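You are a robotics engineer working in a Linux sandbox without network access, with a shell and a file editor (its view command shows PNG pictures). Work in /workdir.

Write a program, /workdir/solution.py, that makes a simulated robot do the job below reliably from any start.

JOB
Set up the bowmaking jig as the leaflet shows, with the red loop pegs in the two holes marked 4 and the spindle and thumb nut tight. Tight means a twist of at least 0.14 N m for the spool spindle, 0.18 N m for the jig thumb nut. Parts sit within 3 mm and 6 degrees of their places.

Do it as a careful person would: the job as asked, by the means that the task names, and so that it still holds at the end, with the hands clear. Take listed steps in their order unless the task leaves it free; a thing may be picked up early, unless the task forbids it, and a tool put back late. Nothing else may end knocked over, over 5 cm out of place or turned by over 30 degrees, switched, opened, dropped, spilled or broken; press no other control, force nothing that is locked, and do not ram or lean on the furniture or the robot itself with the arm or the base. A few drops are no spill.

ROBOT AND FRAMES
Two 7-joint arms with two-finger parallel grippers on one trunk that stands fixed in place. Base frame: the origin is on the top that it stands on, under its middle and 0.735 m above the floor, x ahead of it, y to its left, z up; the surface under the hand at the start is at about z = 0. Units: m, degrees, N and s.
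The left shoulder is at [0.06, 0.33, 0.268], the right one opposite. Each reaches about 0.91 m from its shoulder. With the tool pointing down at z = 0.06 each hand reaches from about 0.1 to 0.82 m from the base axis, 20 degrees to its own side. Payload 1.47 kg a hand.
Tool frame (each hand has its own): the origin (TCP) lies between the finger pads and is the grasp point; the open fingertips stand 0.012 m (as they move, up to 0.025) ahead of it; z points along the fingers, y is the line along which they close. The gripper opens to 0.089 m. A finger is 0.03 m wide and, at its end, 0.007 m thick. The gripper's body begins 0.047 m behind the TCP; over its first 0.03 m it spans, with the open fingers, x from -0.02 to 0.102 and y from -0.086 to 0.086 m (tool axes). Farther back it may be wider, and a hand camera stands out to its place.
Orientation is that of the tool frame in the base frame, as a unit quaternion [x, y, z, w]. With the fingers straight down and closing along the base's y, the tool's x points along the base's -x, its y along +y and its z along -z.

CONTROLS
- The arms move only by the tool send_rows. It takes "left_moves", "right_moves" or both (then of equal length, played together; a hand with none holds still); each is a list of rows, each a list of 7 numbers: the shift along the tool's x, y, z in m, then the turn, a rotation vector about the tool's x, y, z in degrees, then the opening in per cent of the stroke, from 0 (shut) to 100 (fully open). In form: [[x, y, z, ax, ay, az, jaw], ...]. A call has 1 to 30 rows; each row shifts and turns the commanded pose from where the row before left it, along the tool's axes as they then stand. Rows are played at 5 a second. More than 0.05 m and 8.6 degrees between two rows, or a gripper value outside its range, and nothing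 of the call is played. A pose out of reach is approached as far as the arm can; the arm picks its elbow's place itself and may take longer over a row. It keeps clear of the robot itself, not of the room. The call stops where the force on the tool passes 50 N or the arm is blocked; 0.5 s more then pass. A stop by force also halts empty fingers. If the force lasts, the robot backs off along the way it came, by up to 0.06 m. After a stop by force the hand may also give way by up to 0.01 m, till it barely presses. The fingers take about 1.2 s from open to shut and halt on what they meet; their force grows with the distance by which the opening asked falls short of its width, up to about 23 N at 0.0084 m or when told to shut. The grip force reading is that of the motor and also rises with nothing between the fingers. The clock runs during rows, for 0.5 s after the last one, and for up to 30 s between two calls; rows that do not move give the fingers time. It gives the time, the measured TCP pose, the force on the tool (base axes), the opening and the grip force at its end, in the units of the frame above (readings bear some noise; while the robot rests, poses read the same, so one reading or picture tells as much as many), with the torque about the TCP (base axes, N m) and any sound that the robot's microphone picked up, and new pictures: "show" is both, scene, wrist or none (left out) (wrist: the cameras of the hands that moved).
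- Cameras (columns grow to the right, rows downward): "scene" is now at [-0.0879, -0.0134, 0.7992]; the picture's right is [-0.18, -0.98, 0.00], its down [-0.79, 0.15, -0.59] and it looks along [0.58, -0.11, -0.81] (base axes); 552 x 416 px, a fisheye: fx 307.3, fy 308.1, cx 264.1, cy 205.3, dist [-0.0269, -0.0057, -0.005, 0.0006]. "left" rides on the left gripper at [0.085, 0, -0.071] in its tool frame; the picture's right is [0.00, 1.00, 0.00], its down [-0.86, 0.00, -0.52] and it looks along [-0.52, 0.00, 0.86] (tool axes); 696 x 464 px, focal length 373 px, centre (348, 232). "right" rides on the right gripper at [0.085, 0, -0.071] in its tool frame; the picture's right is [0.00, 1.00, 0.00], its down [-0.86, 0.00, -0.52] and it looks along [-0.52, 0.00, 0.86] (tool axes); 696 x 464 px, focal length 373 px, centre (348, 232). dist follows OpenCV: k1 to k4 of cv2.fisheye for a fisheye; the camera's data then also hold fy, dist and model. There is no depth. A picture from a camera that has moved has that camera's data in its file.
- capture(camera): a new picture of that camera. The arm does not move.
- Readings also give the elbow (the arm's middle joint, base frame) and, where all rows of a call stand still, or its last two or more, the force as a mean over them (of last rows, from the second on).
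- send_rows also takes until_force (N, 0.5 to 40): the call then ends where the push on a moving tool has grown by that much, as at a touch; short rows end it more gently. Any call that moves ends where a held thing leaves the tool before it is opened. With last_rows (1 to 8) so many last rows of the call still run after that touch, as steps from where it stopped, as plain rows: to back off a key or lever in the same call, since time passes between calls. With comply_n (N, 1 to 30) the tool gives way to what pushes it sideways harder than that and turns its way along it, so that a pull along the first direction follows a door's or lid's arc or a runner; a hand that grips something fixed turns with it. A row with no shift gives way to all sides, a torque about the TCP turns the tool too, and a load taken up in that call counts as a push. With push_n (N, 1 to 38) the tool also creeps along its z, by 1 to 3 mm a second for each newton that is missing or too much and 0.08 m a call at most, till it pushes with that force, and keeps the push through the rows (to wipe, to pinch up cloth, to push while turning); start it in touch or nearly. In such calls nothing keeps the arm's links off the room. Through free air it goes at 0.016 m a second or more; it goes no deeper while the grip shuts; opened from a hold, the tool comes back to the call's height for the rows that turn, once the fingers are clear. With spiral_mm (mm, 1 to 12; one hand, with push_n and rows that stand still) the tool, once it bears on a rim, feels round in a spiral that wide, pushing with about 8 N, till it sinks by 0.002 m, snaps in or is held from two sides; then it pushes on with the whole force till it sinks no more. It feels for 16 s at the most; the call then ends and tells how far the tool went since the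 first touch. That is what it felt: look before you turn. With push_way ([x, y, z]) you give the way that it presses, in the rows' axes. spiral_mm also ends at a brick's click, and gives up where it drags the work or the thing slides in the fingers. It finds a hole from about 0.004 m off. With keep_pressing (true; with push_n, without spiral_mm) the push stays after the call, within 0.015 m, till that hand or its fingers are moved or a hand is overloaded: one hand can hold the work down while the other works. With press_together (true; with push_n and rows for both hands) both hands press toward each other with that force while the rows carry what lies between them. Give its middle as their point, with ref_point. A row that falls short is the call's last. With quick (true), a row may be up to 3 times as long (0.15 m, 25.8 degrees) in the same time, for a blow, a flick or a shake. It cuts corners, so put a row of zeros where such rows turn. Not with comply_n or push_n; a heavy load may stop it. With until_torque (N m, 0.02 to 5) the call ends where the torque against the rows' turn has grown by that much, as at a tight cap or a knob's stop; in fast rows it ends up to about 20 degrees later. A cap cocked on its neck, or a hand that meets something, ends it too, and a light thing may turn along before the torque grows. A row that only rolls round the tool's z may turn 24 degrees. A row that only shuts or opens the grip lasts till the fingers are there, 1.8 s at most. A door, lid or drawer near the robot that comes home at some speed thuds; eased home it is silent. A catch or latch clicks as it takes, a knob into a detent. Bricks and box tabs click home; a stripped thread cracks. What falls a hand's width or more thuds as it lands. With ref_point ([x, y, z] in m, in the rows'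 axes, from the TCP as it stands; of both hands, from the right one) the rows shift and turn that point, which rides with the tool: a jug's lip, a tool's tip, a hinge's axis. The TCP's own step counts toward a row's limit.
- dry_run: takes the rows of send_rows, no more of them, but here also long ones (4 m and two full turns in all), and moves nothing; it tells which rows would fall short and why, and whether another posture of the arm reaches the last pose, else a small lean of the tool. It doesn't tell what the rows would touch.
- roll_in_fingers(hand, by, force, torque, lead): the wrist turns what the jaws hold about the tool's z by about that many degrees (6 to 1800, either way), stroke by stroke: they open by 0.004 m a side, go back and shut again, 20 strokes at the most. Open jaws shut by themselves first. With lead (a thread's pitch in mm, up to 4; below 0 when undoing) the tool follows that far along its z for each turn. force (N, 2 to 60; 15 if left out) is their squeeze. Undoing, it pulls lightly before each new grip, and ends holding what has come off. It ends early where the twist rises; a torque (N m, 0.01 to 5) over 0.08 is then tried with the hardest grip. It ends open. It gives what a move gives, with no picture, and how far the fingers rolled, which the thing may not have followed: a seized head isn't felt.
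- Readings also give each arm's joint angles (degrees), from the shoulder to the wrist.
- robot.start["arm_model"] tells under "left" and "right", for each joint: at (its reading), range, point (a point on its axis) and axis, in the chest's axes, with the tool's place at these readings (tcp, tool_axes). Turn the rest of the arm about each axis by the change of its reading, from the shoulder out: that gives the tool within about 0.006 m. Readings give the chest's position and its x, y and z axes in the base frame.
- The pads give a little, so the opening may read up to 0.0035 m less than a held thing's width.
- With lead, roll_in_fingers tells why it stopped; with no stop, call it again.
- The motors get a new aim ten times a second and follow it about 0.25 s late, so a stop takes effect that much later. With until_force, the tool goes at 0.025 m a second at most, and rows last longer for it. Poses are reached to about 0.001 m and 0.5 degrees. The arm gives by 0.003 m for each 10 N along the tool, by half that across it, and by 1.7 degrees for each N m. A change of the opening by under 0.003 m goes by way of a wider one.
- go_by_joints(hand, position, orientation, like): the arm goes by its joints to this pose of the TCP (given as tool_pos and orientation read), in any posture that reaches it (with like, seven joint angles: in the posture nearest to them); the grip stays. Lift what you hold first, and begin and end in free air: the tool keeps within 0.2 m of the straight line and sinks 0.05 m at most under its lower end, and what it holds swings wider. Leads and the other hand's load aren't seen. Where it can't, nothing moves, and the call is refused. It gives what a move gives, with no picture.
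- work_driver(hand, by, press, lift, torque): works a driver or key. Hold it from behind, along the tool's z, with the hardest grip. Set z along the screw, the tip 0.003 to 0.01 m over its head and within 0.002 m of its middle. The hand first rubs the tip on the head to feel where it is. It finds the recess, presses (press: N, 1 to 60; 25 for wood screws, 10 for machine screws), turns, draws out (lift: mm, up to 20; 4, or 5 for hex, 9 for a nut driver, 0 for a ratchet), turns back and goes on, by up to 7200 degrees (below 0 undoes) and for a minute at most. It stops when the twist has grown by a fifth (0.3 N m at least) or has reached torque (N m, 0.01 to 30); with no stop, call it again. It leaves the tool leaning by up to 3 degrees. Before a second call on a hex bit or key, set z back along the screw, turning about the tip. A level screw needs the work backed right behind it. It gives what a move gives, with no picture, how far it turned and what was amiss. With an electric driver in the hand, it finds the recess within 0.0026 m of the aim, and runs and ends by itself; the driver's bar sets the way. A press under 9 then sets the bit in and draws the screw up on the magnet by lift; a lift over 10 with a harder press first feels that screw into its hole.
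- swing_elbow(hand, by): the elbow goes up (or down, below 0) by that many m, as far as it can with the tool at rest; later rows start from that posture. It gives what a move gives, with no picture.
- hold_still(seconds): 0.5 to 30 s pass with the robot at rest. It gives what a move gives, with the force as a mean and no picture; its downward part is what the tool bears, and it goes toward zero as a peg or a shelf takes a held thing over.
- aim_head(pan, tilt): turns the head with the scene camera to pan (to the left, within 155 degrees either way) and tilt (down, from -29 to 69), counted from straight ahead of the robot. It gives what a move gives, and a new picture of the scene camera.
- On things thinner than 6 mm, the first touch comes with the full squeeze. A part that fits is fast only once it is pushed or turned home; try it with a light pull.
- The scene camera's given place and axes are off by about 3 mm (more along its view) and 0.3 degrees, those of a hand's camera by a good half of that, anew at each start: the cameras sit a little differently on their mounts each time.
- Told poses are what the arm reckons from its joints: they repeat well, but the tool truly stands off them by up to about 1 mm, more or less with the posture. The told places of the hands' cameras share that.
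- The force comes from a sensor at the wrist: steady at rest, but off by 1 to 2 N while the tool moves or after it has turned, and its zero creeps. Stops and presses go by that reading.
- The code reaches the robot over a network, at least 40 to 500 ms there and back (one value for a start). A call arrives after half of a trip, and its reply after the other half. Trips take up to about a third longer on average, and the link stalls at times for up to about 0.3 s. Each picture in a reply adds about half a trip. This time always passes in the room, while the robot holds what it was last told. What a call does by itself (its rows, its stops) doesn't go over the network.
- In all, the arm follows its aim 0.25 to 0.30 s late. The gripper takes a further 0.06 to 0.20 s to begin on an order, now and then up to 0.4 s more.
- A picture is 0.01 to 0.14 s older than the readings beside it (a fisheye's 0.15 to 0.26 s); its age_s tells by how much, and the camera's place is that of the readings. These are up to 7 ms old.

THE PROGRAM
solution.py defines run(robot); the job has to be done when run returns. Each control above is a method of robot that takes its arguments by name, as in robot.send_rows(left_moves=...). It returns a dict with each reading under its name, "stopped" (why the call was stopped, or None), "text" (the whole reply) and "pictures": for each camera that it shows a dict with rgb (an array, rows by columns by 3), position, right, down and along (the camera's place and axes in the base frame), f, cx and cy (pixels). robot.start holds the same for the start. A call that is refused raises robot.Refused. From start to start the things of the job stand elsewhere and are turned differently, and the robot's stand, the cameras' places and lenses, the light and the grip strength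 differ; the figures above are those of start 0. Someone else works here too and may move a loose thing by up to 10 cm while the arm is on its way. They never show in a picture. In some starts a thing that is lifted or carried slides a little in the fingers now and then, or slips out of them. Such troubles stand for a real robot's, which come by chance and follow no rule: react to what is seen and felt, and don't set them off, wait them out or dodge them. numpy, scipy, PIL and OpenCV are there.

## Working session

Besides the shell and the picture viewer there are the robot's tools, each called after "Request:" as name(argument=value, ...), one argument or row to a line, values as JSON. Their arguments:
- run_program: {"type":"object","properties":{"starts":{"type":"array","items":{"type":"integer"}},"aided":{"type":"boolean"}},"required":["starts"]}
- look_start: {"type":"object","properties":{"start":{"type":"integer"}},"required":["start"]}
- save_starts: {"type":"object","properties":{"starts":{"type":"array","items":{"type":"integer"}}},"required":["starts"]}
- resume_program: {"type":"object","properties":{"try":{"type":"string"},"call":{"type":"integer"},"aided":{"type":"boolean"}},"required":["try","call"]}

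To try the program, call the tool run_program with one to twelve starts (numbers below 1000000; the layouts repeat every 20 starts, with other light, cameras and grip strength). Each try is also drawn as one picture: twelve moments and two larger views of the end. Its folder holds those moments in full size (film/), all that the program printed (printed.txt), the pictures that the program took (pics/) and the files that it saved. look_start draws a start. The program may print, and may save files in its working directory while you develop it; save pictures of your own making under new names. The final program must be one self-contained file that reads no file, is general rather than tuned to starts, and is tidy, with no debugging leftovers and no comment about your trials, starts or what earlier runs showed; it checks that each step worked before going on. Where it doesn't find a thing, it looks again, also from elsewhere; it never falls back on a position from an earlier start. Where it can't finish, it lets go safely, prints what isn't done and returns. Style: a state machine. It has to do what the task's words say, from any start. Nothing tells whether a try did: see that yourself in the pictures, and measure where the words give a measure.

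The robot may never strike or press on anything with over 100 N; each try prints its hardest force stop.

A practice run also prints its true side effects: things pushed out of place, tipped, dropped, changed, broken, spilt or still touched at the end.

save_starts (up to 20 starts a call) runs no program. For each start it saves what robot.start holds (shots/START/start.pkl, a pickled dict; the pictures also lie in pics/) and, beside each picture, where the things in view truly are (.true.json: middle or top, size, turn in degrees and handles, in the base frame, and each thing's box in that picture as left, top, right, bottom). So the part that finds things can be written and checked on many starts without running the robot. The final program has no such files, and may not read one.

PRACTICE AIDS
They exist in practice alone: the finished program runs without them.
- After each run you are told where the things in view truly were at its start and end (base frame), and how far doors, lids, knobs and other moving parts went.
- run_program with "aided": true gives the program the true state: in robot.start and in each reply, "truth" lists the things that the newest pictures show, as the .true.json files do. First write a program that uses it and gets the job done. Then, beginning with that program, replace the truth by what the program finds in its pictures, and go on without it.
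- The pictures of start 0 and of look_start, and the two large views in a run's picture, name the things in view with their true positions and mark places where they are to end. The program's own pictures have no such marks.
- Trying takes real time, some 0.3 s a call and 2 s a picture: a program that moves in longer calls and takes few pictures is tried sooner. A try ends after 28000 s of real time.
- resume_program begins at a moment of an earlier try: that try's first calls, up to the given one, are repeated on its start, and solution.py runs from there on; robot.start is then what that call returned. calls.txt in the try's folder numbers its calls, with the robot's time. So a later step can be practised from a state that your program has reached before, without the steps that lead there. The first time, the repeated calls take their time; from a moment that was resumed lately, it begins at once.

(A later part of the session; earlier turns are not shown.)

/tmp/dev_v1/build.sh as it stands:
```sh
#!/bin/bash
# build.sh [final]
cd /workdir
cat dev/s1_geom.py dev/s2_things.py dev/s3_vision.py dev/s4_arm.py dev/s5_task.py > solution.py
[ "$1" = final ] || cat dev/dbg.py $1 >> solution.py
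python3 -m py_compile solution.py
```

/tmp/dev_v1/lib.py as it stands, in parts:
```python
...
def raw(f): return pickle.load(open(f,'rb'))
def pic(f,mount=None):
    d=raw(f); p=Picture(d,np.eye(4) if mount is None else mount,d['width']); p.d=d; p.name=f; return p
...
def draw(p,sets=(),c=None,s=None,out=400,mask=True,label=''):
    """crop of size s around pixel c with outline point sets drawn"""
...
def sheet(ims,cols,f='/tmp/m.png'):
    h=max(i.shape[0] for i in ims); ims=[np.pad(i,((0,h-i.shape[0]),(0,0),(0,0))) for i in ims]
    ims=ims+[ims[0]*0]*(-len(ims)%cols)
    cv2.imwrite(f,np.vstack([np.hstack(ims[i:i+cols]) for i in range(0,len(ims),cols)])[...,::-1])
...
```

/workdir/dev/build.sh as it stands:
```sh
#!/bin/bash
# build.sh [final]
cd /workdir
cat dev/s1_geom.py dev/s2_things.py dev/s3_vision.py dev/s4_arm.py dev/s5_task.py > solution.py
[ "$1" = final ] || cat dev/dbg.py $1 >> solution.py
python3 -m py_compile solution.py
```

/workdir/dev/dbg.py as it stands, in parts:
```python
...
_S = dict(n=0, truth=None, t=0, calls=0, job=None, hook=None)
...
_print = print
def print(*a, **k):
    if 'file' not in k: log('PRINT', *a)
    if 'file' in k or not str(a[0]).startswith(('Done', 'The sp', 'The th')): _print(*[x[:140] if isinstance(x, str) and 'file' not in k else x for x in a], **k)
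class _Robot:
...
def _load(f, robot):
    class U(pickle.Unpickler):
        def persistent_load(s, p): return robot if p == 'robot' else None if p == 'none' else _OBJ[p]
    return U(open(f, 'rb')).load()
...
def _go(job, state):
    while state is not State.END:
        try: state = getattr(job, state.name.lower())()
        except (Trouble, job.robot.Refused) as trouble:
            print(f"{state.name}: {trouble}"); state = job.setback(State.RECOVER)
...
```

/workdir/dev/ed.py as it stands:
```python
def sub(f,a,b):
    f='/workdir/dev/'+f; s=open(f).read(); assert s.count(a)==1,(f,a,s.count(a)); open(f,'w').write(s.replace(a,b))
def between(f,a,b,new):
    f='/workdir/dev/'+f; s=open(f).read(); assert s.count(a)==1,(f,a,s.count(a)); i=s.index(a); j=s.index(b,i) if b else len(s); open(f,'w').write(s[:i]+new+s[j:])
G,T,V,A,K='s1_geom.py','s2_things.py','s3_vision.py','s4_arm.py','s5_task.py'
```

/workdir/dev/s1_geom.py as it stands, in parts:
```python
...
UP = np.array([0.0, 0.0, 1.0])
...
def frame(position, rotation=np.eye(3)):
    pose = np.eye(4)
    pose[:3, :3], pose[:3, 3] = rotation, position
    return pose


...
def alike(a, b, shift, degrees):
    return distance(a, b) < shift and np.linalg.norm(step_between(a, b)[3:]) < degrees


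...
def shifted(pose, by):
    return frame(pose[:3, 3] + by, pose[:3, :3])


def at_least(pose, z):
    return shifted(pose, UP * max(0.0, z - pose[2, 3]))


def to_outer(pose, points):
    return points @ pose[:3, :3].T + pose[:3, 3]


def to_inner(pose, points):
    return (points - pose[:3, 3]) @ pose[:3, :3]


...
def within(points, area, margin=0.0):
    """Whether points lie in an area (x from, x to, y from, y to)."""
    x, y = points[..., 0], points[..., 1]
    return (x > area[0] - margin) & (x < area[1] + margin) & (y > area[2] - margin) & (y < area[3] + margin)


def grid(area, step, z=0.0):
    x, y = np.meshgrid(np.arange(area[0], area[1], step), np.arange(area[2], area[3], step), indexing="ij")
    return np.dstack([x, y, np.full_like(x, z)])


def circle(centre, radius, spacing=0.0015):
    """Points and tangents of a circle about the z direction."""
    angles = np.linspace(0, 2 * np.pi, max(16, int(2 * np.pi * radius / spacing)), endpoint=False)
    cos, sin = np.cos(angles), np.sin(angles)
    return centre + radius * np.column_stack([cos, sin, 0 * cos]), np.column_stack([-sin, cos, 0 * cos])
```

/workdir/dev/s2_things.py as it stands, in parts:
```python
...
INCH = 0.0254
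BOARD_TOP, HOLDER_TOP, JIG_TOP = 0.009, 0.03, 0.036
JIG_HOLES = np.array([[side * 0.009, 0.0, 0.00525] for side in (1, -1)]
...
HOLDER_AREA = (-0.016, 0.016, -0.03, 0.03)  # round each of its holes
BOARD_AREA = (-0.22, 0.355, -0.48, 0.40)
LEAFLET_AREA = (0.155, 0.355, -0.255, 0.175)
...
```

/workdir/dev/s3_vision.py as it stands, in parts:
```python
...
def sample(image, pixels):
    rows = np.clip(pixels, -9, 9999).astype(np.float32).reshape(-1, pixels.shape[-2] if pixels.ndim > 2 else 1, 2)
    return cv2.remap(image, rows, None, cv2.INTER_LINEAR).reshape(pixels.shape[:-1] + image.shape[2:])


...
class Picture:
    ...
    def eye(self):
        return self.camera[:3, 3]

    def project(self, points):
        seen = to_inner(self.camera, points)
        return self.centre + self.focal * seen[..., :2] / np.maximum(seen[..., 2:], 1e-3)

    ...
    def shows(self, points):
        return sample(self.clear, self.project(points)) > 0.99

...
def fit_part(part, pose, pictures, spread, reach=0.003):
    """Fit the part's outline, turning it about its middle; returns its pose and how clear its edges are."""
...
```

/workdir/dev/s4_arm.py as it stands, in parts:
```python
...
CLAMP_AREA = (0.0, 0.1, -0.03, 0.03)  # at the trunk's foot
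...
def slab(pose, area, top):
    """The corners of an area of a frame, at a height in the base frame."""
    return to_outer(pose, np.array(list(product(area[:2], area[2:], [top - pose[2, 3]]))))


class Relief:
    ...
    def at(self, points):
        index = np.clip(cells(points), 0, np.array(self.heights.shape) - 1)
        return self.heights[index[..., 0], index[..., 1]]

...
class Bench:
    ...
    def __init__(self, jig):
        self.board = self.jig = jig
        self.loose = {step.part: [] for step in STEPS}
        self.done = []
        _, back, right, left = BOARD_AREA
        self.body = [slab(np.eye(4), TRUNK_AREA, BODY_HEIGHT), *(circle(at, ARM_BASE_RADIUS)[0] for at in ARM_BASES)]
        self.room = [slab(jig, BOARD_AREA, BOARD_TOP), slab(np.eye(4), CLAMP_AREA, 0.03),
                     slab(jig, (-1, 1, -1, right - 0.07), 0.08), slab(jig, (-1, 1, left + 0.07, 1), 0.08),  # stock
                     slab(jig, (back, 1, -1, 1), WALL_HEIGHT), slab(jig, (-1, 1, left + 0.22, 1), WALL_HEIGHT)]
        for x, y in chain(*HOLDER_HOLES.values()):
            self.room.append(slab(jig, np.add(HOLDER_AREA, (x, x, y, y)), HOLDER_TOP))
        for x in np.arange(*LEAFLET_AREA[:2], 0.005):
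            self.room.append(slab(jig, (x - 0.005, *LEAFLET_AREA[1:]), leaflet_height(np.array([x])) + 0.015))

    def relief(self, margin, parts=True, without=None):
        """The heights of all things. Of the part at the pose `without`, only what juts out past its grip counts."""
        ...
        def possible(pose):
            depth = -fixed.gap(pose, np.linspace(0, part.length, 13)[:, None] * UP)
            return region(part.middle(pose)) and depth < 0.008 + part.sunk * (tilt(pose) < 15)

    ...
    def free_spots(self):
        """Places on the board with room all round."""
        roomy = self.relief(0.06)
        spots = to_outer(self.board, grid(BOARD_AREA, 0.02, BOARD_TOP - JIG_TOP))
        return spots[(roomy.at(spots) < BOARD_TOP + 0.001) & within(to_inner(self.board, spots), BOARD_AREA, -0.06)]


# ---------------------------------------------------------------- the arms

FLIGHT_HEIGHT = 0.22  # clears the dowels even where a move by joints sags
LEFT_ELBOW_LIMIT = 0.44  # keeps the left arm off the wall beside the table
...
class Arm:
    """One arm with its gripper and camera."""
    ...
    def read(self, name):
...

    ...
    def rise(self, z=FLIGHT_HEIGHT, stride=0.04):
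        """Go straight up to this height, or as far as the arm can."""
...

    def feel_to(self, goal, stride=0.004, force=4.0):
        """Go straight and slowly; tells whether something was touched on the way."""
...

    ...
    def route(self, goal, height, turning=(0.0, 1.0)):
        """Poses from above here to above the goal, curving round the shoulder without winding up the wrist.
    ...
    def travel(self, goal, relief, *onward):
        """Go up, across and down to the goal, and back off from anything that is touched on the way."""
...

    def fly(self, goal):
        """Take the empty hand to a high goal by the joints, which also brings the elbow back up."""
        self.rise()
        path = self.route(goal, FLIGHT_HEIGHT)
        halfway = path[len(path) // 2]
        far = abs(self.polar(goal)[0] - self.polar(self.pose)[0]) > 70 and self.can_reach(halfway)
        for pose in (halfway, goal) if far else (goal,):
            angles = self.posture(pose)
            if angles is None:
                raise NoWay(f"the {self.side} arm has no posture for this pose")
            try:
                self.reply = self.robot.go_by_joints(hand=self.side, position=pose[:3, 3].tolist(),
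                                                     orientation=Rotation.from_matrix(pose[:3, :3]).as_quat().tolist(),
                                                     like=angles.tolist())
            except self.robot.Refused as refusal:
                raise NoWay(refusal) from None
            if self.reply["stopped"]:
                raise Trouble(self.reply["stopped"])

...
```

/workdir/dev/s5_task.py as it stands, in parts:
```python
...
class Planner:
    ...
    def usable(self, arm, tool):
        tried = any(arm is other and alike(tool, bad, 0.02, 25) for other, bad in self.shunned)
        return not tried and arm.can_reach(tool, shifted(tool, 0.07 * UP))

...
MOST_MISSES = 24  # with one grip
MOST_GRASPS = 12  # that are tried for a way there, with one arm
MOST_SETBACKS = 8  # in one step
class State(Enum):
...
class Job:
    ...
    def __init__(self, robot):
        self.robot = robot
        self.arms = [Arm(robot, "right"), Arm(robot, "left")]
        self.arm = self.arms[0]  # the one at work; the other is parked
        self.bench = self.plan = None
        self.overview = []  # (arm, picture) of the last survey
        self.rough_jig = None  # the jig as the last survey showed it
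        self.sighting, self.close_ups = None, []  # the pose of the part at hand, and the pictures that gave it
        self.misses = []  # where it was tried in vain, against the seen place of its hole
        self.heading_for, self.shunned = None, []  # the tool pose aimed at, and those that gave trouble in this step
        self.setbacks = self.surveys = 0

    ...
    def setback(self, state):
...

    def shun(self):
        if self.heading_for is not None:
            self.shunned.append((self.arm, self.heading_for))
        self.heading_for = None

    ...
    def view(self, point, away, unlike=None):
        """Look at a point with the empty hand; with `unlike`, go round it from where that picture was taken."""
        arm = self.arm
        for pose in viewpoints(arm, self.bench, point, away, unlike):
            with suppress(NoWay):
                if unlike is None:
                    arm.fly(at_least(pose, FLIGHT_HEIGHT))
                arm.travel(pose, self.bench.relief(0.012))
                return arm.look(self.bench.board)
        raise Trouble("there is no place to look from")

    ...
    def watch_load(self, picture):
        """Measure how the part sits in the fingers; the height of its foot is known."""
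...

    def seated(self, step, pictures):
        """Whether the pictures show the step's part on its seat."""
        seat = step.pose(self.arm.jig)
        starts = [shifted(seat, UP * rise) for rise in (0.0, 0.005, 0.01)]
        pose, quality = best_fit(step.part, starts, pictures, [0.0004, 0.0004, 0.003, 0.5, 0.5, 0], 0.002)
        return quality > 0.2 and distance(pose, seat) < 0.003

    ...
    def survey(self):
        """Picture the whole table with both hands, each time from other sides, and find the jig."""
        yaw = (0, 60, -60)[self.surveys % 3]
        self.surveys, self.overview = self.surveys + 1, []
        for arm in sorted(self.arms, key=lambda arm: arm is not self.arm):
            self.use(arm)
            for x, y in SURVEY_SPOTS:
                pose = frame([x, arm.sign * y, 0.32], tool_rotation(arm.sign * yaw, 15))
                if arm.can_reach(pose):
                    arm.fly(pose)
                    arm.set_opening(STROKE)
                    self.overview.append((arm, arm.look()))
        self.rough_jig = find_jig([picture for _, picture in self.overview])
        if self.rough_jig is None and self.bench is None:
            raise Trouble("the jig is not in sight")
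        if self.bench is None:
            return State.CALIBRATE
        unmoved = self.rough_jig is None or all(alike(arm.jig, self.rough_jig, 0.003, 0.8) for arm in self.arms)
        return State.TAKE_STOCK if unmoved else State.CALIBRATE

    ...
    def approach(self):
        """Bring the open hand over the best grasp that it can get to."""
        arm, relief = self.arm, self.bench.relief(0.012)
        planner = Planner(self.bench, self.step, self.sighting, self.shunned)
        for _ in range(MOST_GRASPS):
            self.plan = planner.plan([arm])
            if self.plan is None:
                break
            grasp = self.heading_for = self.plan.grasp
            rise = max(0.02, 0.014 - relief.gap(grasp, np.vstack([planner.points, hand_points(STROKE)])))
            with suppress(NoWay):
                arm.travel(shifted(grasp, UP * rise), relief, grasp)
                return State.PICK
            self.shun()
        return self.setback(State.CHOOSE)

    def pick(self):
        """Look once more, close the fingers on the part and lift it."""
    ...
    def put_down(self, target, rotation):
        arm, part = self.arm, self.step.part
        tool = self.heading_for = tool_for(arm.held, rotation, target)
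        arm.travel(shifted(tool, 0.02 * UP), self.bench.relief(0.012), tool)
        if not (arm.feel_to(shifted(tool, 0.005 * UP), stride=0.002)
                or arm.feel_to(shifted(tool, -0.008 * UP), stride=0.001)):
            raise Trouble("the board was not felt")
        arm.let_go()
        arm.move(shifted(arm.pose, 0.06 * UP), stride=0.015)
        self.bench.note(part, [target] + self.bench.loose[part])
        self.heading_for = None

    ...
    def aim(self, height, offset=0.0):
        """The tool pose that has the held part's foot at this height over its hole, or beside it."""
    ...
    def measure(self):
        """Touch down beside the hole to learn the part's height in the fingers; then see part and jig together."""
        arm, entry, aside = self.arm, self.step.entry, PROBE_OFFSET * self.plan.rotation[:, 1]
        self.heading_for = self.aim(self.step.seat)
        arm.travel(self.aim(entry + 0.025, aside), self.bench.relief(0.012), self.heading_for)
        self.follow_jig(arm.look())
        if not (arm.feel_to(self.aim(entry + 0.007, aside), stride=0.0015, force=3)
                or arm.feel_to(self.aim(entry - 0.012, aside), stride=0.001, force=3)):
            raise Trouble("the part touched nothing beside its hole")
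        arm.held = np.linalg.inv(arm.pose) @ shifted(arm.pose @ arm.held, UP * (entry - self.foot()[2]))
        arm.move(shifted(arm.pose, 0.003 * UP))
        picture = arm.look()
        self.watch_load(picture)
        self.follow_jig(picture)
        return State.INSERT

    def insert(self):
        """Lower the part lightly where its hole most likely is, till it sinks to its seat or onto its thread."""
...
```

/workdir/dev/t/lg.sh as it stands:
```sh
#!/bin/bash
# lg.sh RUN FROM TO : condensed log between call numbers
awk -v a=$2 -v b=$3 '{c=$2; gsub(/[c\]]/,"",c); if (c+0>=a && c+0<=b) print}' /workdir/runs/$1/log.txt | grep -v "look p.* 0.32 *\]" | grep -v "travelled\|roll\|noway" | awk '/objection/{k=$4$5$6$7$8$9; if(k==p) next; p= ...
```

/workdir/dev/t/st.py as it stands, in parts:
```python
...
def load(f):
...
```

```bash
cd /workdir; n=$(grep "slipped" runs/016_start18/log.txt | head -1 | sed 's/.* c\([0-9]*\)\].*/\1/'); dev/t/lg.sh 016_start18 $((n-3)) $((n+150)) | grep -v "search \(loop\|sp\|wa\|th\)\|ease\|jig \|INSERT" | head -48; echo === 28;  n=$(grep "fell short" runs/016_start28/log.txt | head -1 | sed 's/.* c\([0-9]*\)\].*/\1/'); dev/t/lg.sh 016_start28 $((n-45)) $((n+40)) | grep -v "search" | head -30
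```

```text
[157s c72] MEASURE dowel
[168s c74] PRINT MEASURE: the part slipped out of the fingers
[168s c74] RECOVER dowel
[171s c76] SURVEY dowel
[207s c103] TAKE_STOCK dowel
[207s c103] search dowel [0.39, 0.34, 0.22] ['[0.473 0.362 0.069] t3 e-t [-8. 2.4 -3.4] tilt 0', '[0.481 0.36 0.072] t0 e-t [ 0.1 -0.1 -0.3] tilt 0'] 8.2s
[207s c103] CHOOSE dowel
[207s c103] plan ('left', 'yaw 0 tilt 0', 'grip', [0.0, 0.0, 12.0], True, [0.421, 0.08, 0.018], 'yaw -30 tilt 0') 1.6s
[240s c105] LOCATE dowel
[244s c110] look p026 left [0.53 0.31 0.257] J [ 2 -1 0 113 0 68 -43]
[251s c114] look p027 left [0.505 0.384 0.197] J [ -4 -2 -3 124 0 58 38]
[251s c114] search dowel [0.59, 0.16, 0.1] ['[0.481 0.36 0.071] t0 e-t [-0.3 0.1 -0.5] tilt 0'] 1.7s
[251s c114] APPROACH dowel
[251s c114] plan ('left', 'yaw 0 tilt 0', 'grip', [0.0, 0.0, 12.0], True, [0.421, 0.08, 0.018], 'yaw -30 tilt 0') 1.2s
[257s c116] PICK dowel
[258s c118] look p028 left [0.481 0.361 0.17 ] J [ -1 -5 -3 133 0 52 -4]
[258s c118] search dowel [0.6, 0.11] ['[0.481 0.36 0.071] t0 e-t [-0.4 0.1 -0.7] tilt 0'] 2.8s
[270s c122] shut 0.0099 28.0
[274s c124] MEASURE dowel
[289s c128] look p029 left [0.417 0.071 0.161] J [ 19 0 17 129 0 52 6]
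[295s c130] touch [ 0.5 -0.4 11.1] z 0.1355 foot [-4.7 -9.5 -0.9] F [0.2 0.1 0.3]
[297s c133] look p030 left [0.416 0.071 0.139] J [ 19 2 17 131 0 48 6]
[297s c133] held [-0.6 -0.1 99.4] lean 0.5 e-t [ 0.3 -0.5 0.3] tilt 0
[312s c140] CHECK dowel
[321s c148] look p031 left [0.453 0.111 0.22 ] J [ 25 -3 4 122 0 61 74]
[321s c148] seated dowel True q 0.65 [ 0.1 -0.2 -0.6] e-t [ 0.4 -0.4 0.1] tilt 0
[321s c148] PRINT Done: first dowel in its centre hole.
[321s c148] CHOOSE dowel
[321s c148] PRINT CHOOSE: no dowel is in sight
[321s c148] RECOVER dowel
[321s c148] SURVEY dowel
[354s c174] TAKE_STOCK dowel
[354s c174] search dowel [0.36, 0.18] ['[0.365 0.098 0.033] t80 e-t [ 4.3 1.1 -0.2] tilt 110'] 8.9s
[354s c174] CHOOSE dowel
[354s c174] plan ('left', 'yaw -169 tilt 10', 'grip', [-0.0, -0.0, 21.0], False, [0.31, -0.059, 0.014], 'yaw 90 tilt 0') 3.7s
[389s c176] LOCATE dowel
[394s c181] look p040 left [0.415 0.149 0.219] J [ 25 -13 2 132 0 61 72]
[400s c185] look p041 left [0.395 0.081 0.158] J [ 34 -5 3 134 0 50 7]
[400s c185] search dowel [0.57, 0.09] ['[0.361 0.097 0.033] t70 e-t [-0.2 -0.2 0.4] tilt 110'] 1.7s
[400s c185] APPROACH dowel
[400s c185] plan ('left', 'yaw 9 tilt 20', 'grip', [-0.0, -0.0, 21.0], False, [0.34, -0.051, 0.014], 'yaw -60 tilt 0') 0.5s
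[408s c187] PICK dowel
[409s c189] look p042 left [0.328 0.092 0.101] J [ 26 -15 22 159 -26 25 78]
[409s c189] search dowel [0.6, 0.1] ['[0.361 0.097 0.033] t70 e-t [-0.1 -0.4 0.2] tilt 110'] 3.4s
[424s c195] shut 0.0099 27.7
[428s c197] SET_DOWN dowel
[444s c203] touch [0.1 0.4 8.1] z 0.0348 foot [ -99.3 -130.1 -21.5] F [-0.1 0. 0.5]
[447s c205] CHOOSE dowel
=== 28
[827s c356] look p052 right [ 0.229 -0.007 0.137] J [ 45 -13 17 146 6 46 103]
[827s c356] APPROACH washer
[827s c356] plan ('right', 'yaw 1 tilt 10', 'grip', [0.0, 0.0, 23.0], False, [0.291, 0.0, 0.013], 'yaw 60 tilt 0') 0.2s
[832s c358] PICK washer
[833s c360] look p053 right [0.2 0.017 0.063] J [ 47 -1 23 151 -19 28 87]
[841s c364] shut 0.0337 26.9
[844s c366] SET_DOWN washer
[855s c371] touch [-0.1 0.3 6. ] z 0.0398 foot [-138.7 106.9 -24.7] F [ 0.3 -0.9 0.9]
[858s c373] CHOOSE washer
[858s c373] plan ('right', 'yaw 60 tilt 15', 'grip', [0.0, 0.0, 22.0], False, [0.47, -0.301, 0.009], 'yaw 0 tilt 0') 0.7s
[858s c373] LOCATE washer
[868s c380] look p054 right [ 0.34 -0.05 0.203] J [ 42 -12 3 134 1 58 90]
[875s c384] look p055 right [0.316 0.024 0.143] J [ 49 0 5 132 0 48 9]
[875s c384] APPROACH washer
[875s c384] plan ('right', 'yaw 60 tilt 0', 'grip', [0.0, 0.0, 22.0], True, [0.43, -0.106, 0.092], 'yaw -0 tilt 0') 0.4s
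[881s c386] PICK washer
[882s c388] look p056 right [ 0.29 -0. 0.057] J [ 49 6 6 143 -1 32 -4]
[895s c396] shut 0.0323 27.1
[898s c398] PRINT PICK: the right arm fell short
[898s c398] RECOVER washer
[905s c402] touch [ 0.3 -0.1 9.2] z 0.0366 foot [-138.6 125.4 -25.7] F [0.1 0.1 0.7]
[911s c406] SURVEY washer
[944s c433] TAKE_STOCK washer
[944s c433] CHOOSE washer
[944s c433] plan ('right', 'yaw 60 tilt 0', 'grip', [0.0, 0.0, 22.0], True, [0.43, -0.106, 0.092], 'yaw -0 tilt 0') 0.4s
[954s c434] LOCATE washer
```

```bash
cd /workdir; grep -n -E "^ *(39[3-9]|40[0-2])\b" runs/016_start28/calls.txt | cut -c1-330; ls runs/016_start28 | grep -v "^p[0-9]\|^st_"; grep -h "ELBOW" runs/016_*/log.txt | head
```

```text
393:393 890.8 s send_rows
394:394 891.9 s send_rows
395:395 893.6 s send_rows
396:396 895.1 s send_rows
397:397 896.2 s send_rows
398:398 897.9 s send_rows
399:399 898.2 s dry_run
400:400 899.9 s send_rows
401:401 902.4 s send_rows
402:402 904.7 s send_rows
calls.txt
film
film.png
log.txt
pics
printed.txt
solution.py
[492s c229]   ELBOW [-0.0441, 0.47, 0.5089] [53.6, -46.1, 0.5, 170.9, 25.1, 11.3, -28.3]
[541s c291]   ELBOW [0.1629, 0.4551, 0.5179] [111.6, -34.8, -72.0, 167.3, -34.9, -4.8, 159.9]
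[555s c298]   ELBOW [0.133, 0.506, 0.4972] [99.7, -45.2, -53.5, 165.0, -26.1, 11.2, 159.1]
```

```bash
cd /workdir; cat > dev/x2.py <<'E'
def run(robot):
    r=_Robot(robot); arm=Arm(r,'right'); arm.opening=0.0
    _print(robot.start['text'][:900])
    p0=arm.pose
    try: arm.feel_to(shifted(arm.pose, UP*0.015), force=10)
    except Trouble as t: _print('T',t)
    _print(arm.reply['text'][:1200], (arm.pose-p0)[:3,3])
E
dev/build.sh dev/x2.py
```

```text
(no output)
```

Request:
resume_program(
  try="016_start28",
  call=397,
  aided=true,
)

```text
start 28: the program ran to its end; ended at 897 s after 1 calls; force stops 0; side effects: jig board is still touched; jig washer is still touched; picture: runs/017_start28/film.png
truly, at the start (base frame, m): tall dowel middle [0.481, 0.36, 0.072], turned -90.0 degrees; tall dowel middle [0.481, 0.3, 0.072], turned -90.0 degrees; loop peg middle [0.311, 0.23, 0.047], turned -90.0 degrees; loop peg middle [0.311, 0.17, 0.047], turned -90.0 degrees; wide ribbon spool middle [0.515, -0.345, 0.03], turned -18.0 degrees; tension washer middle [0.204, 0.018, 0.011], turned -86.0 degrees; spool spindle middle [0.55, 0.054, 0.047], turned 38.0 degrees; jig thumb nut middle [0.265, -0.155, 0.015], turned 75.0 degrees; bowmaking jig middle [0.431, 0.04, 0.027], turned -90.0 degrees; jig project board middle [0.498, 0.04, 0.015], turned -90.0 degrees; leaflet middle [0.684, 0.04, 0.142], turned -90.0 degrees
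truly, at the end (base frame, m): tall dowel middle [0.439, 0.08, 0.078], turned -90.0 degrees; tall dowel middle [0.421, 0.08, 0.078], turned -90.0 degrees; loop peg middle [0.431, 0.182, 0.053], turned -75.0 degrees; tension washer middle [0.3, 0.002, 0.015], turned -12.0 degrees; spool spindle middle [0.43, -0.105, 0.074], turned -32.0 degrees; jig thumb nut middle [0.265, -0.155, 0.015], turned 75.0 degrees; bowmaking jig middle [0.43, 0.04, 0.027], turned -90.0 degrees; jig project board middle [0.498, 0.04, 0.015], turned -90.0 degrees; leaflet middle [0.684, 0.04, 0.142], turned -90.0 degrees; thin jute mesh roll middle [0.638, 0.62, 0.031], turned 0.0 degrees
time: 896.2
left_tool_pos: [0.42, 0.3703, 0.3197]
left_orientation: [1.0, 0.001, 0.0, 0.001]
left_wrist_force: [0.1, 0.4, -0.5]
left_torque: [-0.06, 0.05, -0.03]
left_gripper_width: 0.0889
left_grip_force: 0.0
left_joint angles: [-6.0, -22.8, -0.3, 124.2, -0.1, 78.5, -6.1]
left_elbow: [-0.0049, 0.3238, 0.5589]
right_tool_pos: [0.2966, -0.0046, 0.0365]
right_orientation: [0.866, 0.499, 0.005, 0.0]
right_wrist_force: [12.8, -6.1, -4.0]
right_torque: [-0.08, -0.27, 0.18]
right_gripper_width: 0.0323
right_grip_force: 27.0
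right_joint angles: [48.1, 8.8, 5.7, 143.6, -2.5, 27.2, -3.9]
right_elbow: [0.1201, -0.2549, 0.55]
right joints allow a turn about the tool's z of: [190.0, -180.0]
chest position: [0.0002, 0.0001, 0.2679]
chest axes: [[1.0, 0.0, 0.0], [0.0, 1.0, 0.0], [0.0, 0.0, 1.0]]
head pan, tilt: [19.9, 68.8]
time: 897.4
left_tool_pos: [0.42, 0.3702, 0.3197]
left_orientation: [1.0, 0.001, 0.0, 0.001]
left_wrist_force: [0.1, 0.5, -0.4]
left_torque: [-0.06, 0.04, -0.03]
left_gripper_width: 0.0889
left_grip_force: 0.0
left_joint angles: [-6.0, -22.8, -0.3, 124.2, -0.1, 78.5, -6.1]
left_elbow: [-0.0049, 0.3238, 0.5589]
right_tool_pos: [0.2966, -0.005, 0.0371]
right_orientation: [0.866, 0.499, 0.006, -0.001]
right_wrist_force: [1.2, 0.5, -1.0]
right_torque: [0.02, 0.02, 0.02]
right_gripper_width: 0.0323
right_grip_force: 27.1
right_joint angles: [47.8, 8.6, 6.0, 143.7, -2.2, 27.2, -4.3]
right_elbow: [0.12, -0.2559, 0.5501]
right joints allow a turn about the tool's z of: [190.0, -210.0]
chest position: [0.0002, 0.0001, 0.2679]
chest axes: [[1.0, 0.0, 0.0], [0.0, 1.0, 0.0], [0.0, 0.0, 1.0]]
head pan, tilt: [19.9, 68.8]
stopped in row 3 (right hand): the force on the tool changed by as much as was asked; the commanded pose now lies on the row's line, as far along as the tool got [ 0.     -0.0004  0.0006]
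```

```bash
cd /workdir; dev/t/lg.sh 016_start28 380 402 220; cat > dev/x2.py <<'E'
def run(robot):
    r=_Robot(robot); job=_S['job']=_load('/workdir/runs/016_start28/st_0384_APPROACH.pk',r)
    for a in job.arms: a.reply=robot.start
    arm=job.arm; s=Arm.send
    def send(self,rows,**k):
        try: return s(self,rows,**k)
        finally: _print(len(rows),(np.sum(rows,0)[:3]*1000).round(1),k,self.read('tool_pos'),self.read('wrist_force'),self.width,(self.reply['stopped'] or '')[:40])
    job.close_ups=[]; job.approach(); Arm.send=send
    job.sight=lambda p: True
    try: job.pick()
    except Trouble as t: _print(t)
E
dev/build.sh dev/x2.py
```

```text
[868s c380] look p054 right [ 0.34 -0.05 0.203] J [ 42 -12 3 134 1 58 90]
[875s c384] look p055 right [0.316 0.024 0.143] J [ 49 0 5 132 0 48 9]
[875s c384] search washer [0.62] ['[ 0.291 -0.001 0.013] t0 e-t [ 0.6 -0.9 -0.7] tilt 0'] 0.8s
[875s c384] APPROACH washer
[875s c384] plan ('right', 'yaw 60 tilt 0', 'grip', [0.0, 0.0, 22.0], True, [0.43, -0.106, 0.092], 'yaw -0 tilt 0') 0.4s
[881s c386] PICK washer
[882s c388] look p056 right [ 0.29 -0. 0.057] J [ 49 6 6 143 -1 32 -4]
[882s c388] search washer [0.57] ['[ 0.291 -0.001 0.013] t0 e-t [ 0.7 -0.9 -0.8] tilt 0'] 1.6s
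[895s c396] shut 0.0323 27.1
[898s c398] PRINT PICK: the right arm fell short
[898s c398] RECOVER washer
[905s c402] touch [ 0.3 -0.1 9.2] z 0.0366 foot [-138.6 125.4 -25.7] F [0.1 0.1 0.7]
```

Request:
resume_program(
  try="016_start28",
  call=384,
  aided=true,
)

```text
start 28: the program ran to its end; ended at 895 s after 14 calls; force stops 0; side effects: jig washer is still touched; picture: runs/018_start28/film.png
truly, at the start (base frame, m): tall dowel middle [0.481, 0.36, 0.072], turned -90.0 degrees; tall dowel middle [0.481, 0.3, 0.072], turned -90.0 degrees; loop peg middle [0.311, 0.23, 0.047], turned -90.0 degrees; loop peg middle [0.311, 0.17, 0.047], turned -90.0 degrees; wide ribbon spool middle [0.515, -0.345, 0.03], turned -18.0 degrees; tension washer middle [0.204, 0.018, 0.011], turned -86.0 degrees; spool spindle middle [0.55, 0.054, 0.047], turned 38.0 degrees; jig thumb nut middle [0.265, -0.155, 0.015], turned 75.0 degrees; bowmaking jig middle [0.431, 0.04, 0.027], turned -90.0 degrees; jig project board middle [0.498, 0.04, 0.015], turned -90.0 degrees; leaflet middle [0.684, 0.04, 0.142], turned -90.0 degrees
truly, at the end (base frame, m): tall dowel middle [0.439, 0.08, 0.078], turned -90.0 degrees; tall dowel middle [0.421, 0.08, 0.078], turned -90.0 degrees; loop peg middle [0.431, 0.182, 0.053], turned -75.0 degrees; tension washer middle [0.295, 0.006, 0.029], turned -11.0 degrees; spool spindle middle [0.43, -0.105, 0.074], turned -32.0 degrees; jig thumb nut middle [0.265, -0.155, 0.015], turned 75.0 degrees; bowmaking jig middle [0.43, 0.04, 0.027], turned -90.0 degrees; jig project board middle [0.498, 0.04, 0.015], turned -90.0 degrees; leaflet middle [0.684, 0.04, 0.142], turned -90.0 degrees; thin jute mesh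 roll middle [0.638, 0.62, 0.031], turned 0.0 degrees
1 [-0.  0.  0.] {} [ 0.2898 -0.0007  0.0566] [0.6 0.2 0.1] 0.0469 
5 [ 0.3  0.8 15.4] {'until_force': 5} [ 0.2912 -0.0001  0.0409] [-0.1 -0.2 -0.5] 0.0469 
2 [-0.6 -0.1 -0.2] {} [ 0.2906 -0.0013  0.0412] [0.  0.1 0. ] 0.0469 
2 [ 0.2 -0.1 -0. ] {} [ 0.2907 -0.0012  0.0412] [-0.4  0.   0.1] 0.0469 
2 [ 0.1 -0.1 -0. ] {} [ 0.2907 -0.0012  0.0412] [-0.2  0.1  0.1] 0.0469 
2 [ 0.1 -0.1 -0. ] {} [ 0.2904 -0.0004  0.0409] [-0.3  0.2  0.2] 0.0469 
4 [-0.3  0.4  5.7] {'until_force': 4.0} [ 0.2908 -0.0014  0.0354] [ 0.4  0.1 -0.3] 0.0469 
1 [-0. -0.  0.] {} [ 0.2965 -0.0042  0.0363] [10.5 -7.7  1.3] 0.0323 
2 [ 0.  0. -2.] {} [ 0.2965 -0.0043  0.0363] [10.8 -4.9 -3.8] 0.0323 
5 [  0.1   0.2 -15. ] {'until_force': 10} [ 0.2906 -0.0011  0.0522] [-0.1  0.  -0.2] 0.0323 
the right arm fell short
```

```bash
cd /workdir; cat > /tmp/v.py <<'E'
import sys; sys.path.insert(0,'/workdir/dev')
from lib import *
ims=[]
for n in (54,55,56):
    f=f'/workdir/runs/016_start28/p{n:03}.pkl'; d=raw(f); p=pic(f,d['mount'])
    ims.append(draw(p,[],None,None,660,mask=False,label=str(n)))
sheet(ims,3)
E
python3 /tmp/v.py
```

```text
(no output)
```

View /tmp/m.png

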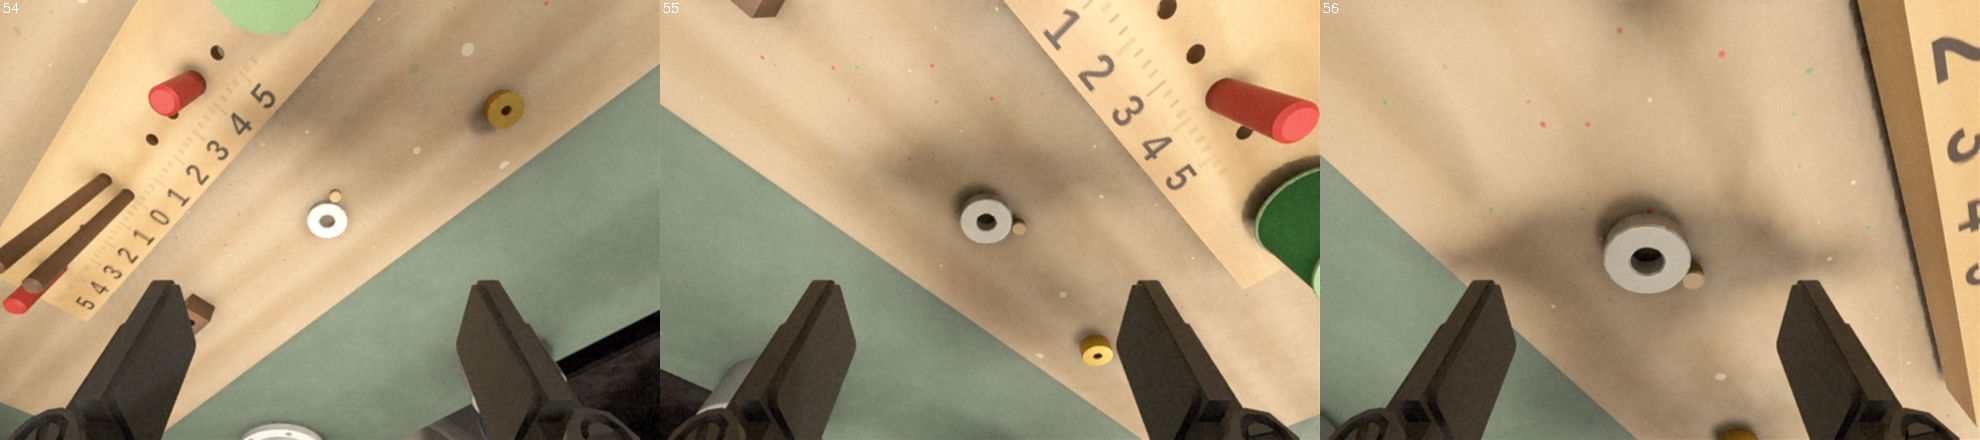

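```bash
cd /workdir; cat > /tmp/v.py <<'E'
import sys; sys.path.insert(0,'/workdir/dev')
from lib import *
CAL=pickle.load(open('/workdir/dev/cal.pk','rb'))
acc=[]
for r in sorted(glob.glob('/workdir/runs/01[35]_start*')):
    for i in range(1,7):
        p=pic(f'{r}/p{i:03}.pkl'); j,p.mount=CAL[r,p.d['side']]
        g=to_outer(j,grid((-0.26,0.2,-0.5,0.42),0.0006,0.012-JIG_TOP))[::-1,::-1]
        im=sample(p.rgb,p.project(g)); ok=p.shows(g); 
        im=im/np.median(im[ok&(im[...,0]>im[...,2]*1.2)],axis=0)*[170,150,120]; im[~ok]=np.nan; acc.append(im.astype(np.float16))
m=np.nanmedian(np.array(acc[::2]+acc[1::6]).astype(np.float32),axis=0)
cv2.imwrite('/tmp/m.png',np.clip(np.nan_to_num(m),0,255).astype(np.uint8)[...,::-1]); print(m.shape)
E
python3 /tmp/v.py 2>&1 | tail -1
```

```text
(no output)
```

```bash
cd /workdir; free -m | head -2; sed -i 's/for r in sorted(glob.glob(.\/workdir\/runs\/01\[35\]_start\*.)):/for r in sorted(glob.glob("\/workdir\/runs\/01[35]_start*"))[::3]:/; s/np.array(acc\[::2\]+acc\[1::6\]).astype(np.float32)/np.array(acc)/; s/0.0006/0.0008/' /tmp/v.py; sed -i 's/^m=np.nanmedian(np.array(acc),axis=0)/A=np.array(acc); m=np.concatenate([np.nanmedian(A[:,i:i+50].astype(np.float32),axis=0) for i in range(0,A.shape[1],50)])/' /tmp/v.py; python3 /tmp/v.py 2>&1 | tail -1
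```

```text
               total        used        free      shared  buff/cache   available
Mem:            3987         245        3841          13          49        3742
(575, 1150, 3)
```

View /tmp/m.png

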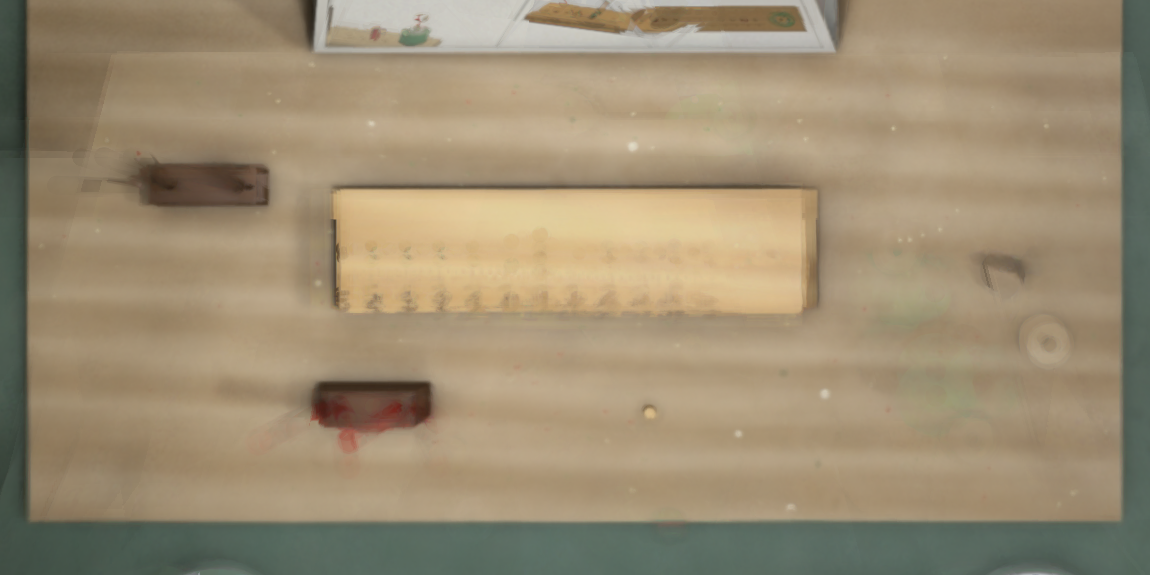

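```bash
cd /workdir; cat > /tmp/v.py <<'E'
import sys; sys.path.insert(0,'/workdir/dev')
from lib import *
P=[]
for n,px in ((54,(335,195)),(55,(1019-660,229)),(56,(1694-1320,277))):
    f=f'/workdir/runs/016_start28/p{n:03}.pkl'; d=raw(f); p=pic(f,d['mount']); p.px=np.array(px)*696/660; P.append(p)
j=d['jig']
r=optimize.least_squares(lambda x:np.concatenate([p.project(x)-p.px for p in P]),[.3,0,.02]); print(r.x,to_inner(j,r.x),r.fun.round(1))
c=to_inner(j,r.x); ims=[]
for p in P:
    rims=[to_outer(j,circle(np.array([c[0],c[1],z-JIG_TOP]),0.004)[0]) for z in (BOARD_TOP,r.x[2])]
    ims.append(draw(p,rims,p.px,70,400,mask=False))
sheet(ims,3)
E
python3 /tmp/v.py
```

```text
[ 0.30132121 -0.02171331  0.01297704] [-0.12898225 -0.10108005 -0.02301121] [ 0.2 -0.   0.3 -1.8 -0.4  1. ]
```

View /tmp/m.png

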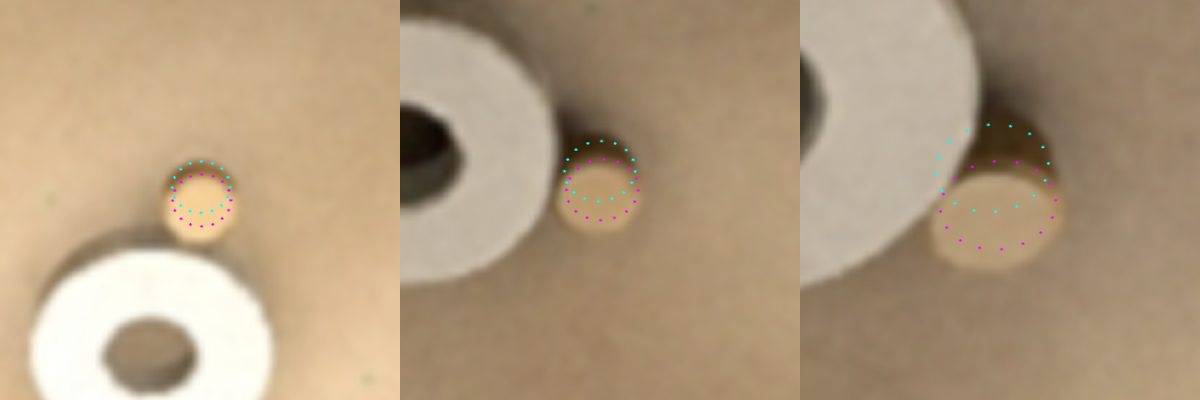

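```bash
cd /workdir/dev; python3 - <<'E'
from ed import *
sub(T,'BOARD_TOP, HOLDER_TOP, JIG_TOP = 0.009, 0.03, 0.036','BOARD_TOP, PIN_TOP, HOLDER_TOP, JIG_TOP = 0.009, 0.015, 0.03, 0.036')
sub(T,'''BOARD_AREA = (''','''PIN_AREA = (-0.135, -0.124, -0.106, -0.095)  # a short wooden pin stands in the board
BOARD_AREA = (''')
sub(A,'''        self.room = [slab(jig, BOARD_AREA, BOARD_TOP), slab(np.eye(4), CLAMP_AREA, 0.03),
''','''        self.room = [slab(jig, BOARD_AREA, BOARD_TOP), slab(jig, PIN_AREA, PIN_TOP), slab(np.eye(4), CLAMP_AREA, 0.03),
''')
between(A,'        roomy = self.relief(0.06)','\n\n# ---------------------------------------------------------------- the arms','''        spots = grid(BOARD_AREA, 0.02, BOARD_TOP - JIG_TOP)
        spots = to_outer(self.board, spots[within(spots, BOARD_AREA, -0.055) & ~within(spots, PIN_AREA, 0.045)])
        return spots[self.relief(0.06).at(spots) < PIN_TOP + 0.001]
''')
between(K,'        arm = self.arm\n        seen, clarity = fit_part(arm.load','    def seated','''        arm, spread = self.arm, [0.0015, 0.0008, 0.0002, 0.3, 2, 0]
        slides = np.array([0.0, -0.002, 0.002, -0.004, 0.004])
        poses, clarities = zip(*(fit_part(arm.load, arm.pose @ arm.held @ frame([x, 0, 0]), [picture], spread, 0.002)
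                                 for x in slides))
        best = np.argmax(clarities - 45 * np.abs(slides))
        if clarities[best] > 0.35:
            arm.held = np.linalg.inv(arm.pose) @ poses[best]

''')
# escape
sub(A,'''    def fly(self, goal):
        """Take the empty hand to a high goal by the joints, which also brings the elbow back up."""
        self.rise()
        path = self.route(goal, FLIGHT_HEIGHT)
''','''    def carry(self, goal, relief, *onward):
        """Travel with the load. It stays low, so as not to fall far, unless the robot itself bars all low ways."""
        try:
            self.travel(goal, relief, *onward)
        except NoWay:
            self.fly(goal, FLIGHT_HEIGHT + self.load.grip)
            self.travel(goal, relief, *onward)

    def fly(self, goal, height=FLIGHT_HEIGHT):
        """Go to above the goal by the joints, at this height at least; this also brings the elbow back up."""
        self.rise(height)
        path = self.route(goal, height)
''')
sub(A,'''        for pose in (halfway, goal) if far else (goal,):
''','''        for pose in (halfway, path[-1]) if far else path[-1:]:
''')
sub(K,'arm.fly(at_least(pose, FLIGHT_HEIGHT))','arm.fly(pose)')
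sub(K,"        arm.travel(shifted(tool, 0.02 * UP), self.bench.relief(0.012), tool)","        arm.carry(shifted(tool, 0.02 * UP), self.bench.relief(0.012), tool)")
sub(K,"        arm.travel(self.aim(entry + 0.025, aside)","        arm.carry(self.aim(entry + 0.025, aside)")
# shunning
sub(K,'''any(arm is other and alike(tool, bad, 0.02, 25) for other, bad in self.shunned)''','''any(arm is other and alike(tool, bad, 0.02, degrees) for other, bad, degrees in self.shunned)''')
sub(K,'''    def shun(self):
        if self.heading_for is not None:
            self.shunned.append((self.arm, self.heading_for))
''','''    def shun(self, degrees):
        """For the rest of this step, avoid the pose that the tool was heading for, and those so near to it."""
        if self.heading_for is not None:
            self.shunned.append((self.arm, self.heading_for, degrees))
''')
sub(K,'''            self.shun()
        return self.setback(State.CHOOSE)''','''            self.shun(8)
        return self.setback(State.CHOOSE)''')
sub(K,'''        self.shun()
        if arm.load:''','''        self.shun(25)
        if arm.load:''')
sub(K,'MOST_GRASPS = 12','MOST_GRASPS = 30')
E
cat > x2.py <<'E'
def run(robot):
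    r=_Robot(robot); job=_S['job']=_load('/workdir/runs/016_start26/st_0279_SET_DOWN.pk',r)
    for a in job.arms: a.reply=robot.start
    job.shunned=[]
    def hook(j,s):
        if s is State.SCREW: raise SystemExit
    _S['hook']=hook
    try: _go(job,State.SET_DOWN)
    except SystemExit: pass
E
./build.sh dev/x2.py; cd ..; export OMP_NUM_THREADS=1 OPENBLAS_NUM_THREADS=1; python3 dev/t/plan.py 4 5 6 8 11 19 | grep -o "^[0-9]* \|[a-z]* [lr] [^|]*TABLE[^|]*\|[a-z ]*NONE[^|]*" | tr '\n' ' '
```

```text
4  wash l 0/24 g0,22>TABLE[ 0.22 -0.04]t0 -60/0  5  spoo l 0/1 g0,9>TABLE[ 0.24 -0.08]t15 -60/0  6  spin l 0/56 g-11,15>TABLE[ 0.26 -0.01]t0 -90/45  8  wash r 0/10 g0,23>TABLE[0.29 0.04]t15 60/0  11  thum l 0/12 g0,22>TABLE[ 0.24 -0.08]t30 -60/0 19  thum r -15/15 g6,22>TABLE[ 0.46 -0.42]t15 0/0 
```

Request:
resume_program(
  try="016_start26",
  call=279,
  aided=true,
)

```text
start 26: the program ran to its end; ended at 667 s after 75 calls; force stops 0; side effects: jig spindle is still touched; picture: runs/019_start26/film.png
truly, at the start (base frame, m): tall dowel middle [0.431, 0.31, 0.072], turned -90.0 degrees; tall dowel middle [0.431, 0.25, 0.072], turned -90.0 degrees; loop peg middle [0.261, 0.18, 0.047], turned -90.0 degrees; loop peg middle [0.261, 0.12, 0.047], turned -90.0 degrees; wide ribbon spool middle [0.355, -0.275, 0.03], turned 166.0 degrees; tension washer middle [0.265, 0.232, 0.014], turned 6.0 degrees; spool spindle middle [0.088, -0.182, 0.011], turned -138.0 degrees; jig thumb nut middle [0.241, -0.219, 0.015], turned -41.0 degrees; bowmaking jig middle [0.38, -0.01, 0.027], turned -90.0 degrees; jig project board middle [0.448, -0.01, 0.015], turned -90.0 degrees; leaflet middle [0.634, -0.01, 0.142], turned -90.0 degrees
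truly, at the end (base frame, m): tall dowel middle [0.389, 0.03, 0.078], turned -90.0 degrees; tall dowel middle [0.371, 0.03, 0.078], turned -75.0 degrees; loop peg middle [0.38, 0.132, 0.053], turned -60.0 degrees; loop peg middle [0.38, -0.071, 0.053], turned -150.0 degrees; wide ribbon spool middle [0.355, -0.275, 0.03], turned 166.0 degrees; tension washer middle [0.265, 0.232, 0.014], turned 6.0 degrees; spool spindle middle [0.38, -0.155, 0.08], turned -163.0 degrees; jig thumb nut middle [0.241, -0.219, 0.015], turned -41.0 degrees; bowmaking jig middle [0.38, -0.01, 0.027], turned -90.0 degrees; jig project board middle [0.448, -0.01, 0.015], turned -90.0 degrees; leaflet middle [0.634, -0.01, 0.142], turned -90.0 degrees; thin jute mesh roll middle [0.588, 0.57, 0.031], turned 0.0 degrees
SET_DOWN: it found no way there; nothing moved
```

```bash
cd /workdir; dev/t/lg.sh 019_start26 0 80 200 | grep -v search | head -24; grep "objection" runs/019_start26/log.txt | head -4 | cut -c1-200
```

```text
[0s c0] SET_DOWN spindle
[0s c1] objection [ 0.241 -0.031 0.058] yaw -90 tilt 45 10 (row 4: the other arm; short by 0.023 m and 14.0 de
[529s c4] PRINT SET_DOWN: it found no way there; nothing moved
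[529s c4] RECOVER spindle
[529s c5] objection [ 0.261 -0.011 0.058] yaw -90 tilt 45 11 (row 2: the other arm; short by 0.02 m and 8.0 degr
[548s c10] touch [-0.2 0.4 8. ] z 0.0578 foot [-119.7 166.2 -26.9] F [0.3 0.2 0.9]
[555s c14] SURVEY spindle
[586s c41] TAKE_STOCK spindle
[586s c41] CHOOSE spindle
[586s c41] plan ('right', 'yaw 60 tilt 0', 'grip', [0.0, 0.0, 12.0], True, [0.381, -0.153, 0.036], 'yaw -0 tilt 0') 1.4s
[586s c41] LOCATE spindle
[611s c46] look p009 right [ 0.311 -0.035 0.234] J [ 49 -16 0 133 0 63 94]
[617s c50] look p010 right [0.286 0.038 0.173] J [ 58 -3 0 130 0 53 14]
[617s c50] APPROACH spindle
[617s c50] plan ('right', 'yaw 60 tilt 0', 'grip', [0.0, 0.0, 12.0], True, [0.381, -0.153, 0.036], 'yaw -0 tilt 0') 1.7s
[624s c52] PICK spindle
[626s c54] look p011 right [0.262 0.013 0.124] J [ 59 -4 1 141 0 44 -1]
[636s c58] shut 0.012 27.9
[639s c60] MEASURE spindle
[653s c66] look p012 right [ 0.381 -0.164 0.124] J [ 40 -12 -12 148 -4 43 31]
[653s c66] jig 0.67 [381. 31.7 36.1] -0.23
[659s c68] touch [-0.1 0.1 12.8] z 0.0992 foot [-0. -9.6 9.8] F [-0.4 -0.3 0.2]
[661s c71] look p013 right [ 0.38 -0.163 0.102] J [ 40 -9 -13 150 -3 39 30]
[661s c71] held [-2.4 -1. 54.2] lean 1.2 e-t [ 0.7 0.8 -0.3] tilt 0
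[0s c1]   objection [ 0.241 -0.031  0.058] yaw -90 tilt 45 10 (row 4: the arm would meet the other arm; short by 0.023 m and 14.0 de
[0s c2]   objection [ 0.241 -0.031  0.058] yaw -90 tilt 45 12 (row 8: the arm would meet the other arm; short by 0.024 m and 33.0 de
[0s c3]   objection [ 0.241 -0.031  0.058] yaw -90 tilt 45 12 (row 2: the arm would meet the other arm; short by 0.019 m and 21.0 de
[529s c5]   objection [ 0.261 -0.011  0.058] yaw -90 tilt 45 11 (row 2: the arm would meet the other arm; short by 0.02 m and 8.0 degr
```

```bash
cd /workdir/dev; python3 - <<'E'
from ed import *
sub(A,'''            self.fly(goal, FLIGHT_HEIGHT + self.load.grip)
''','''            with suppress(NoWay):
                self.fly(goal, FLIGHT_HEIGHT + self.load.grip)
''')
E
./build.sh
```

```text
(no output)
```

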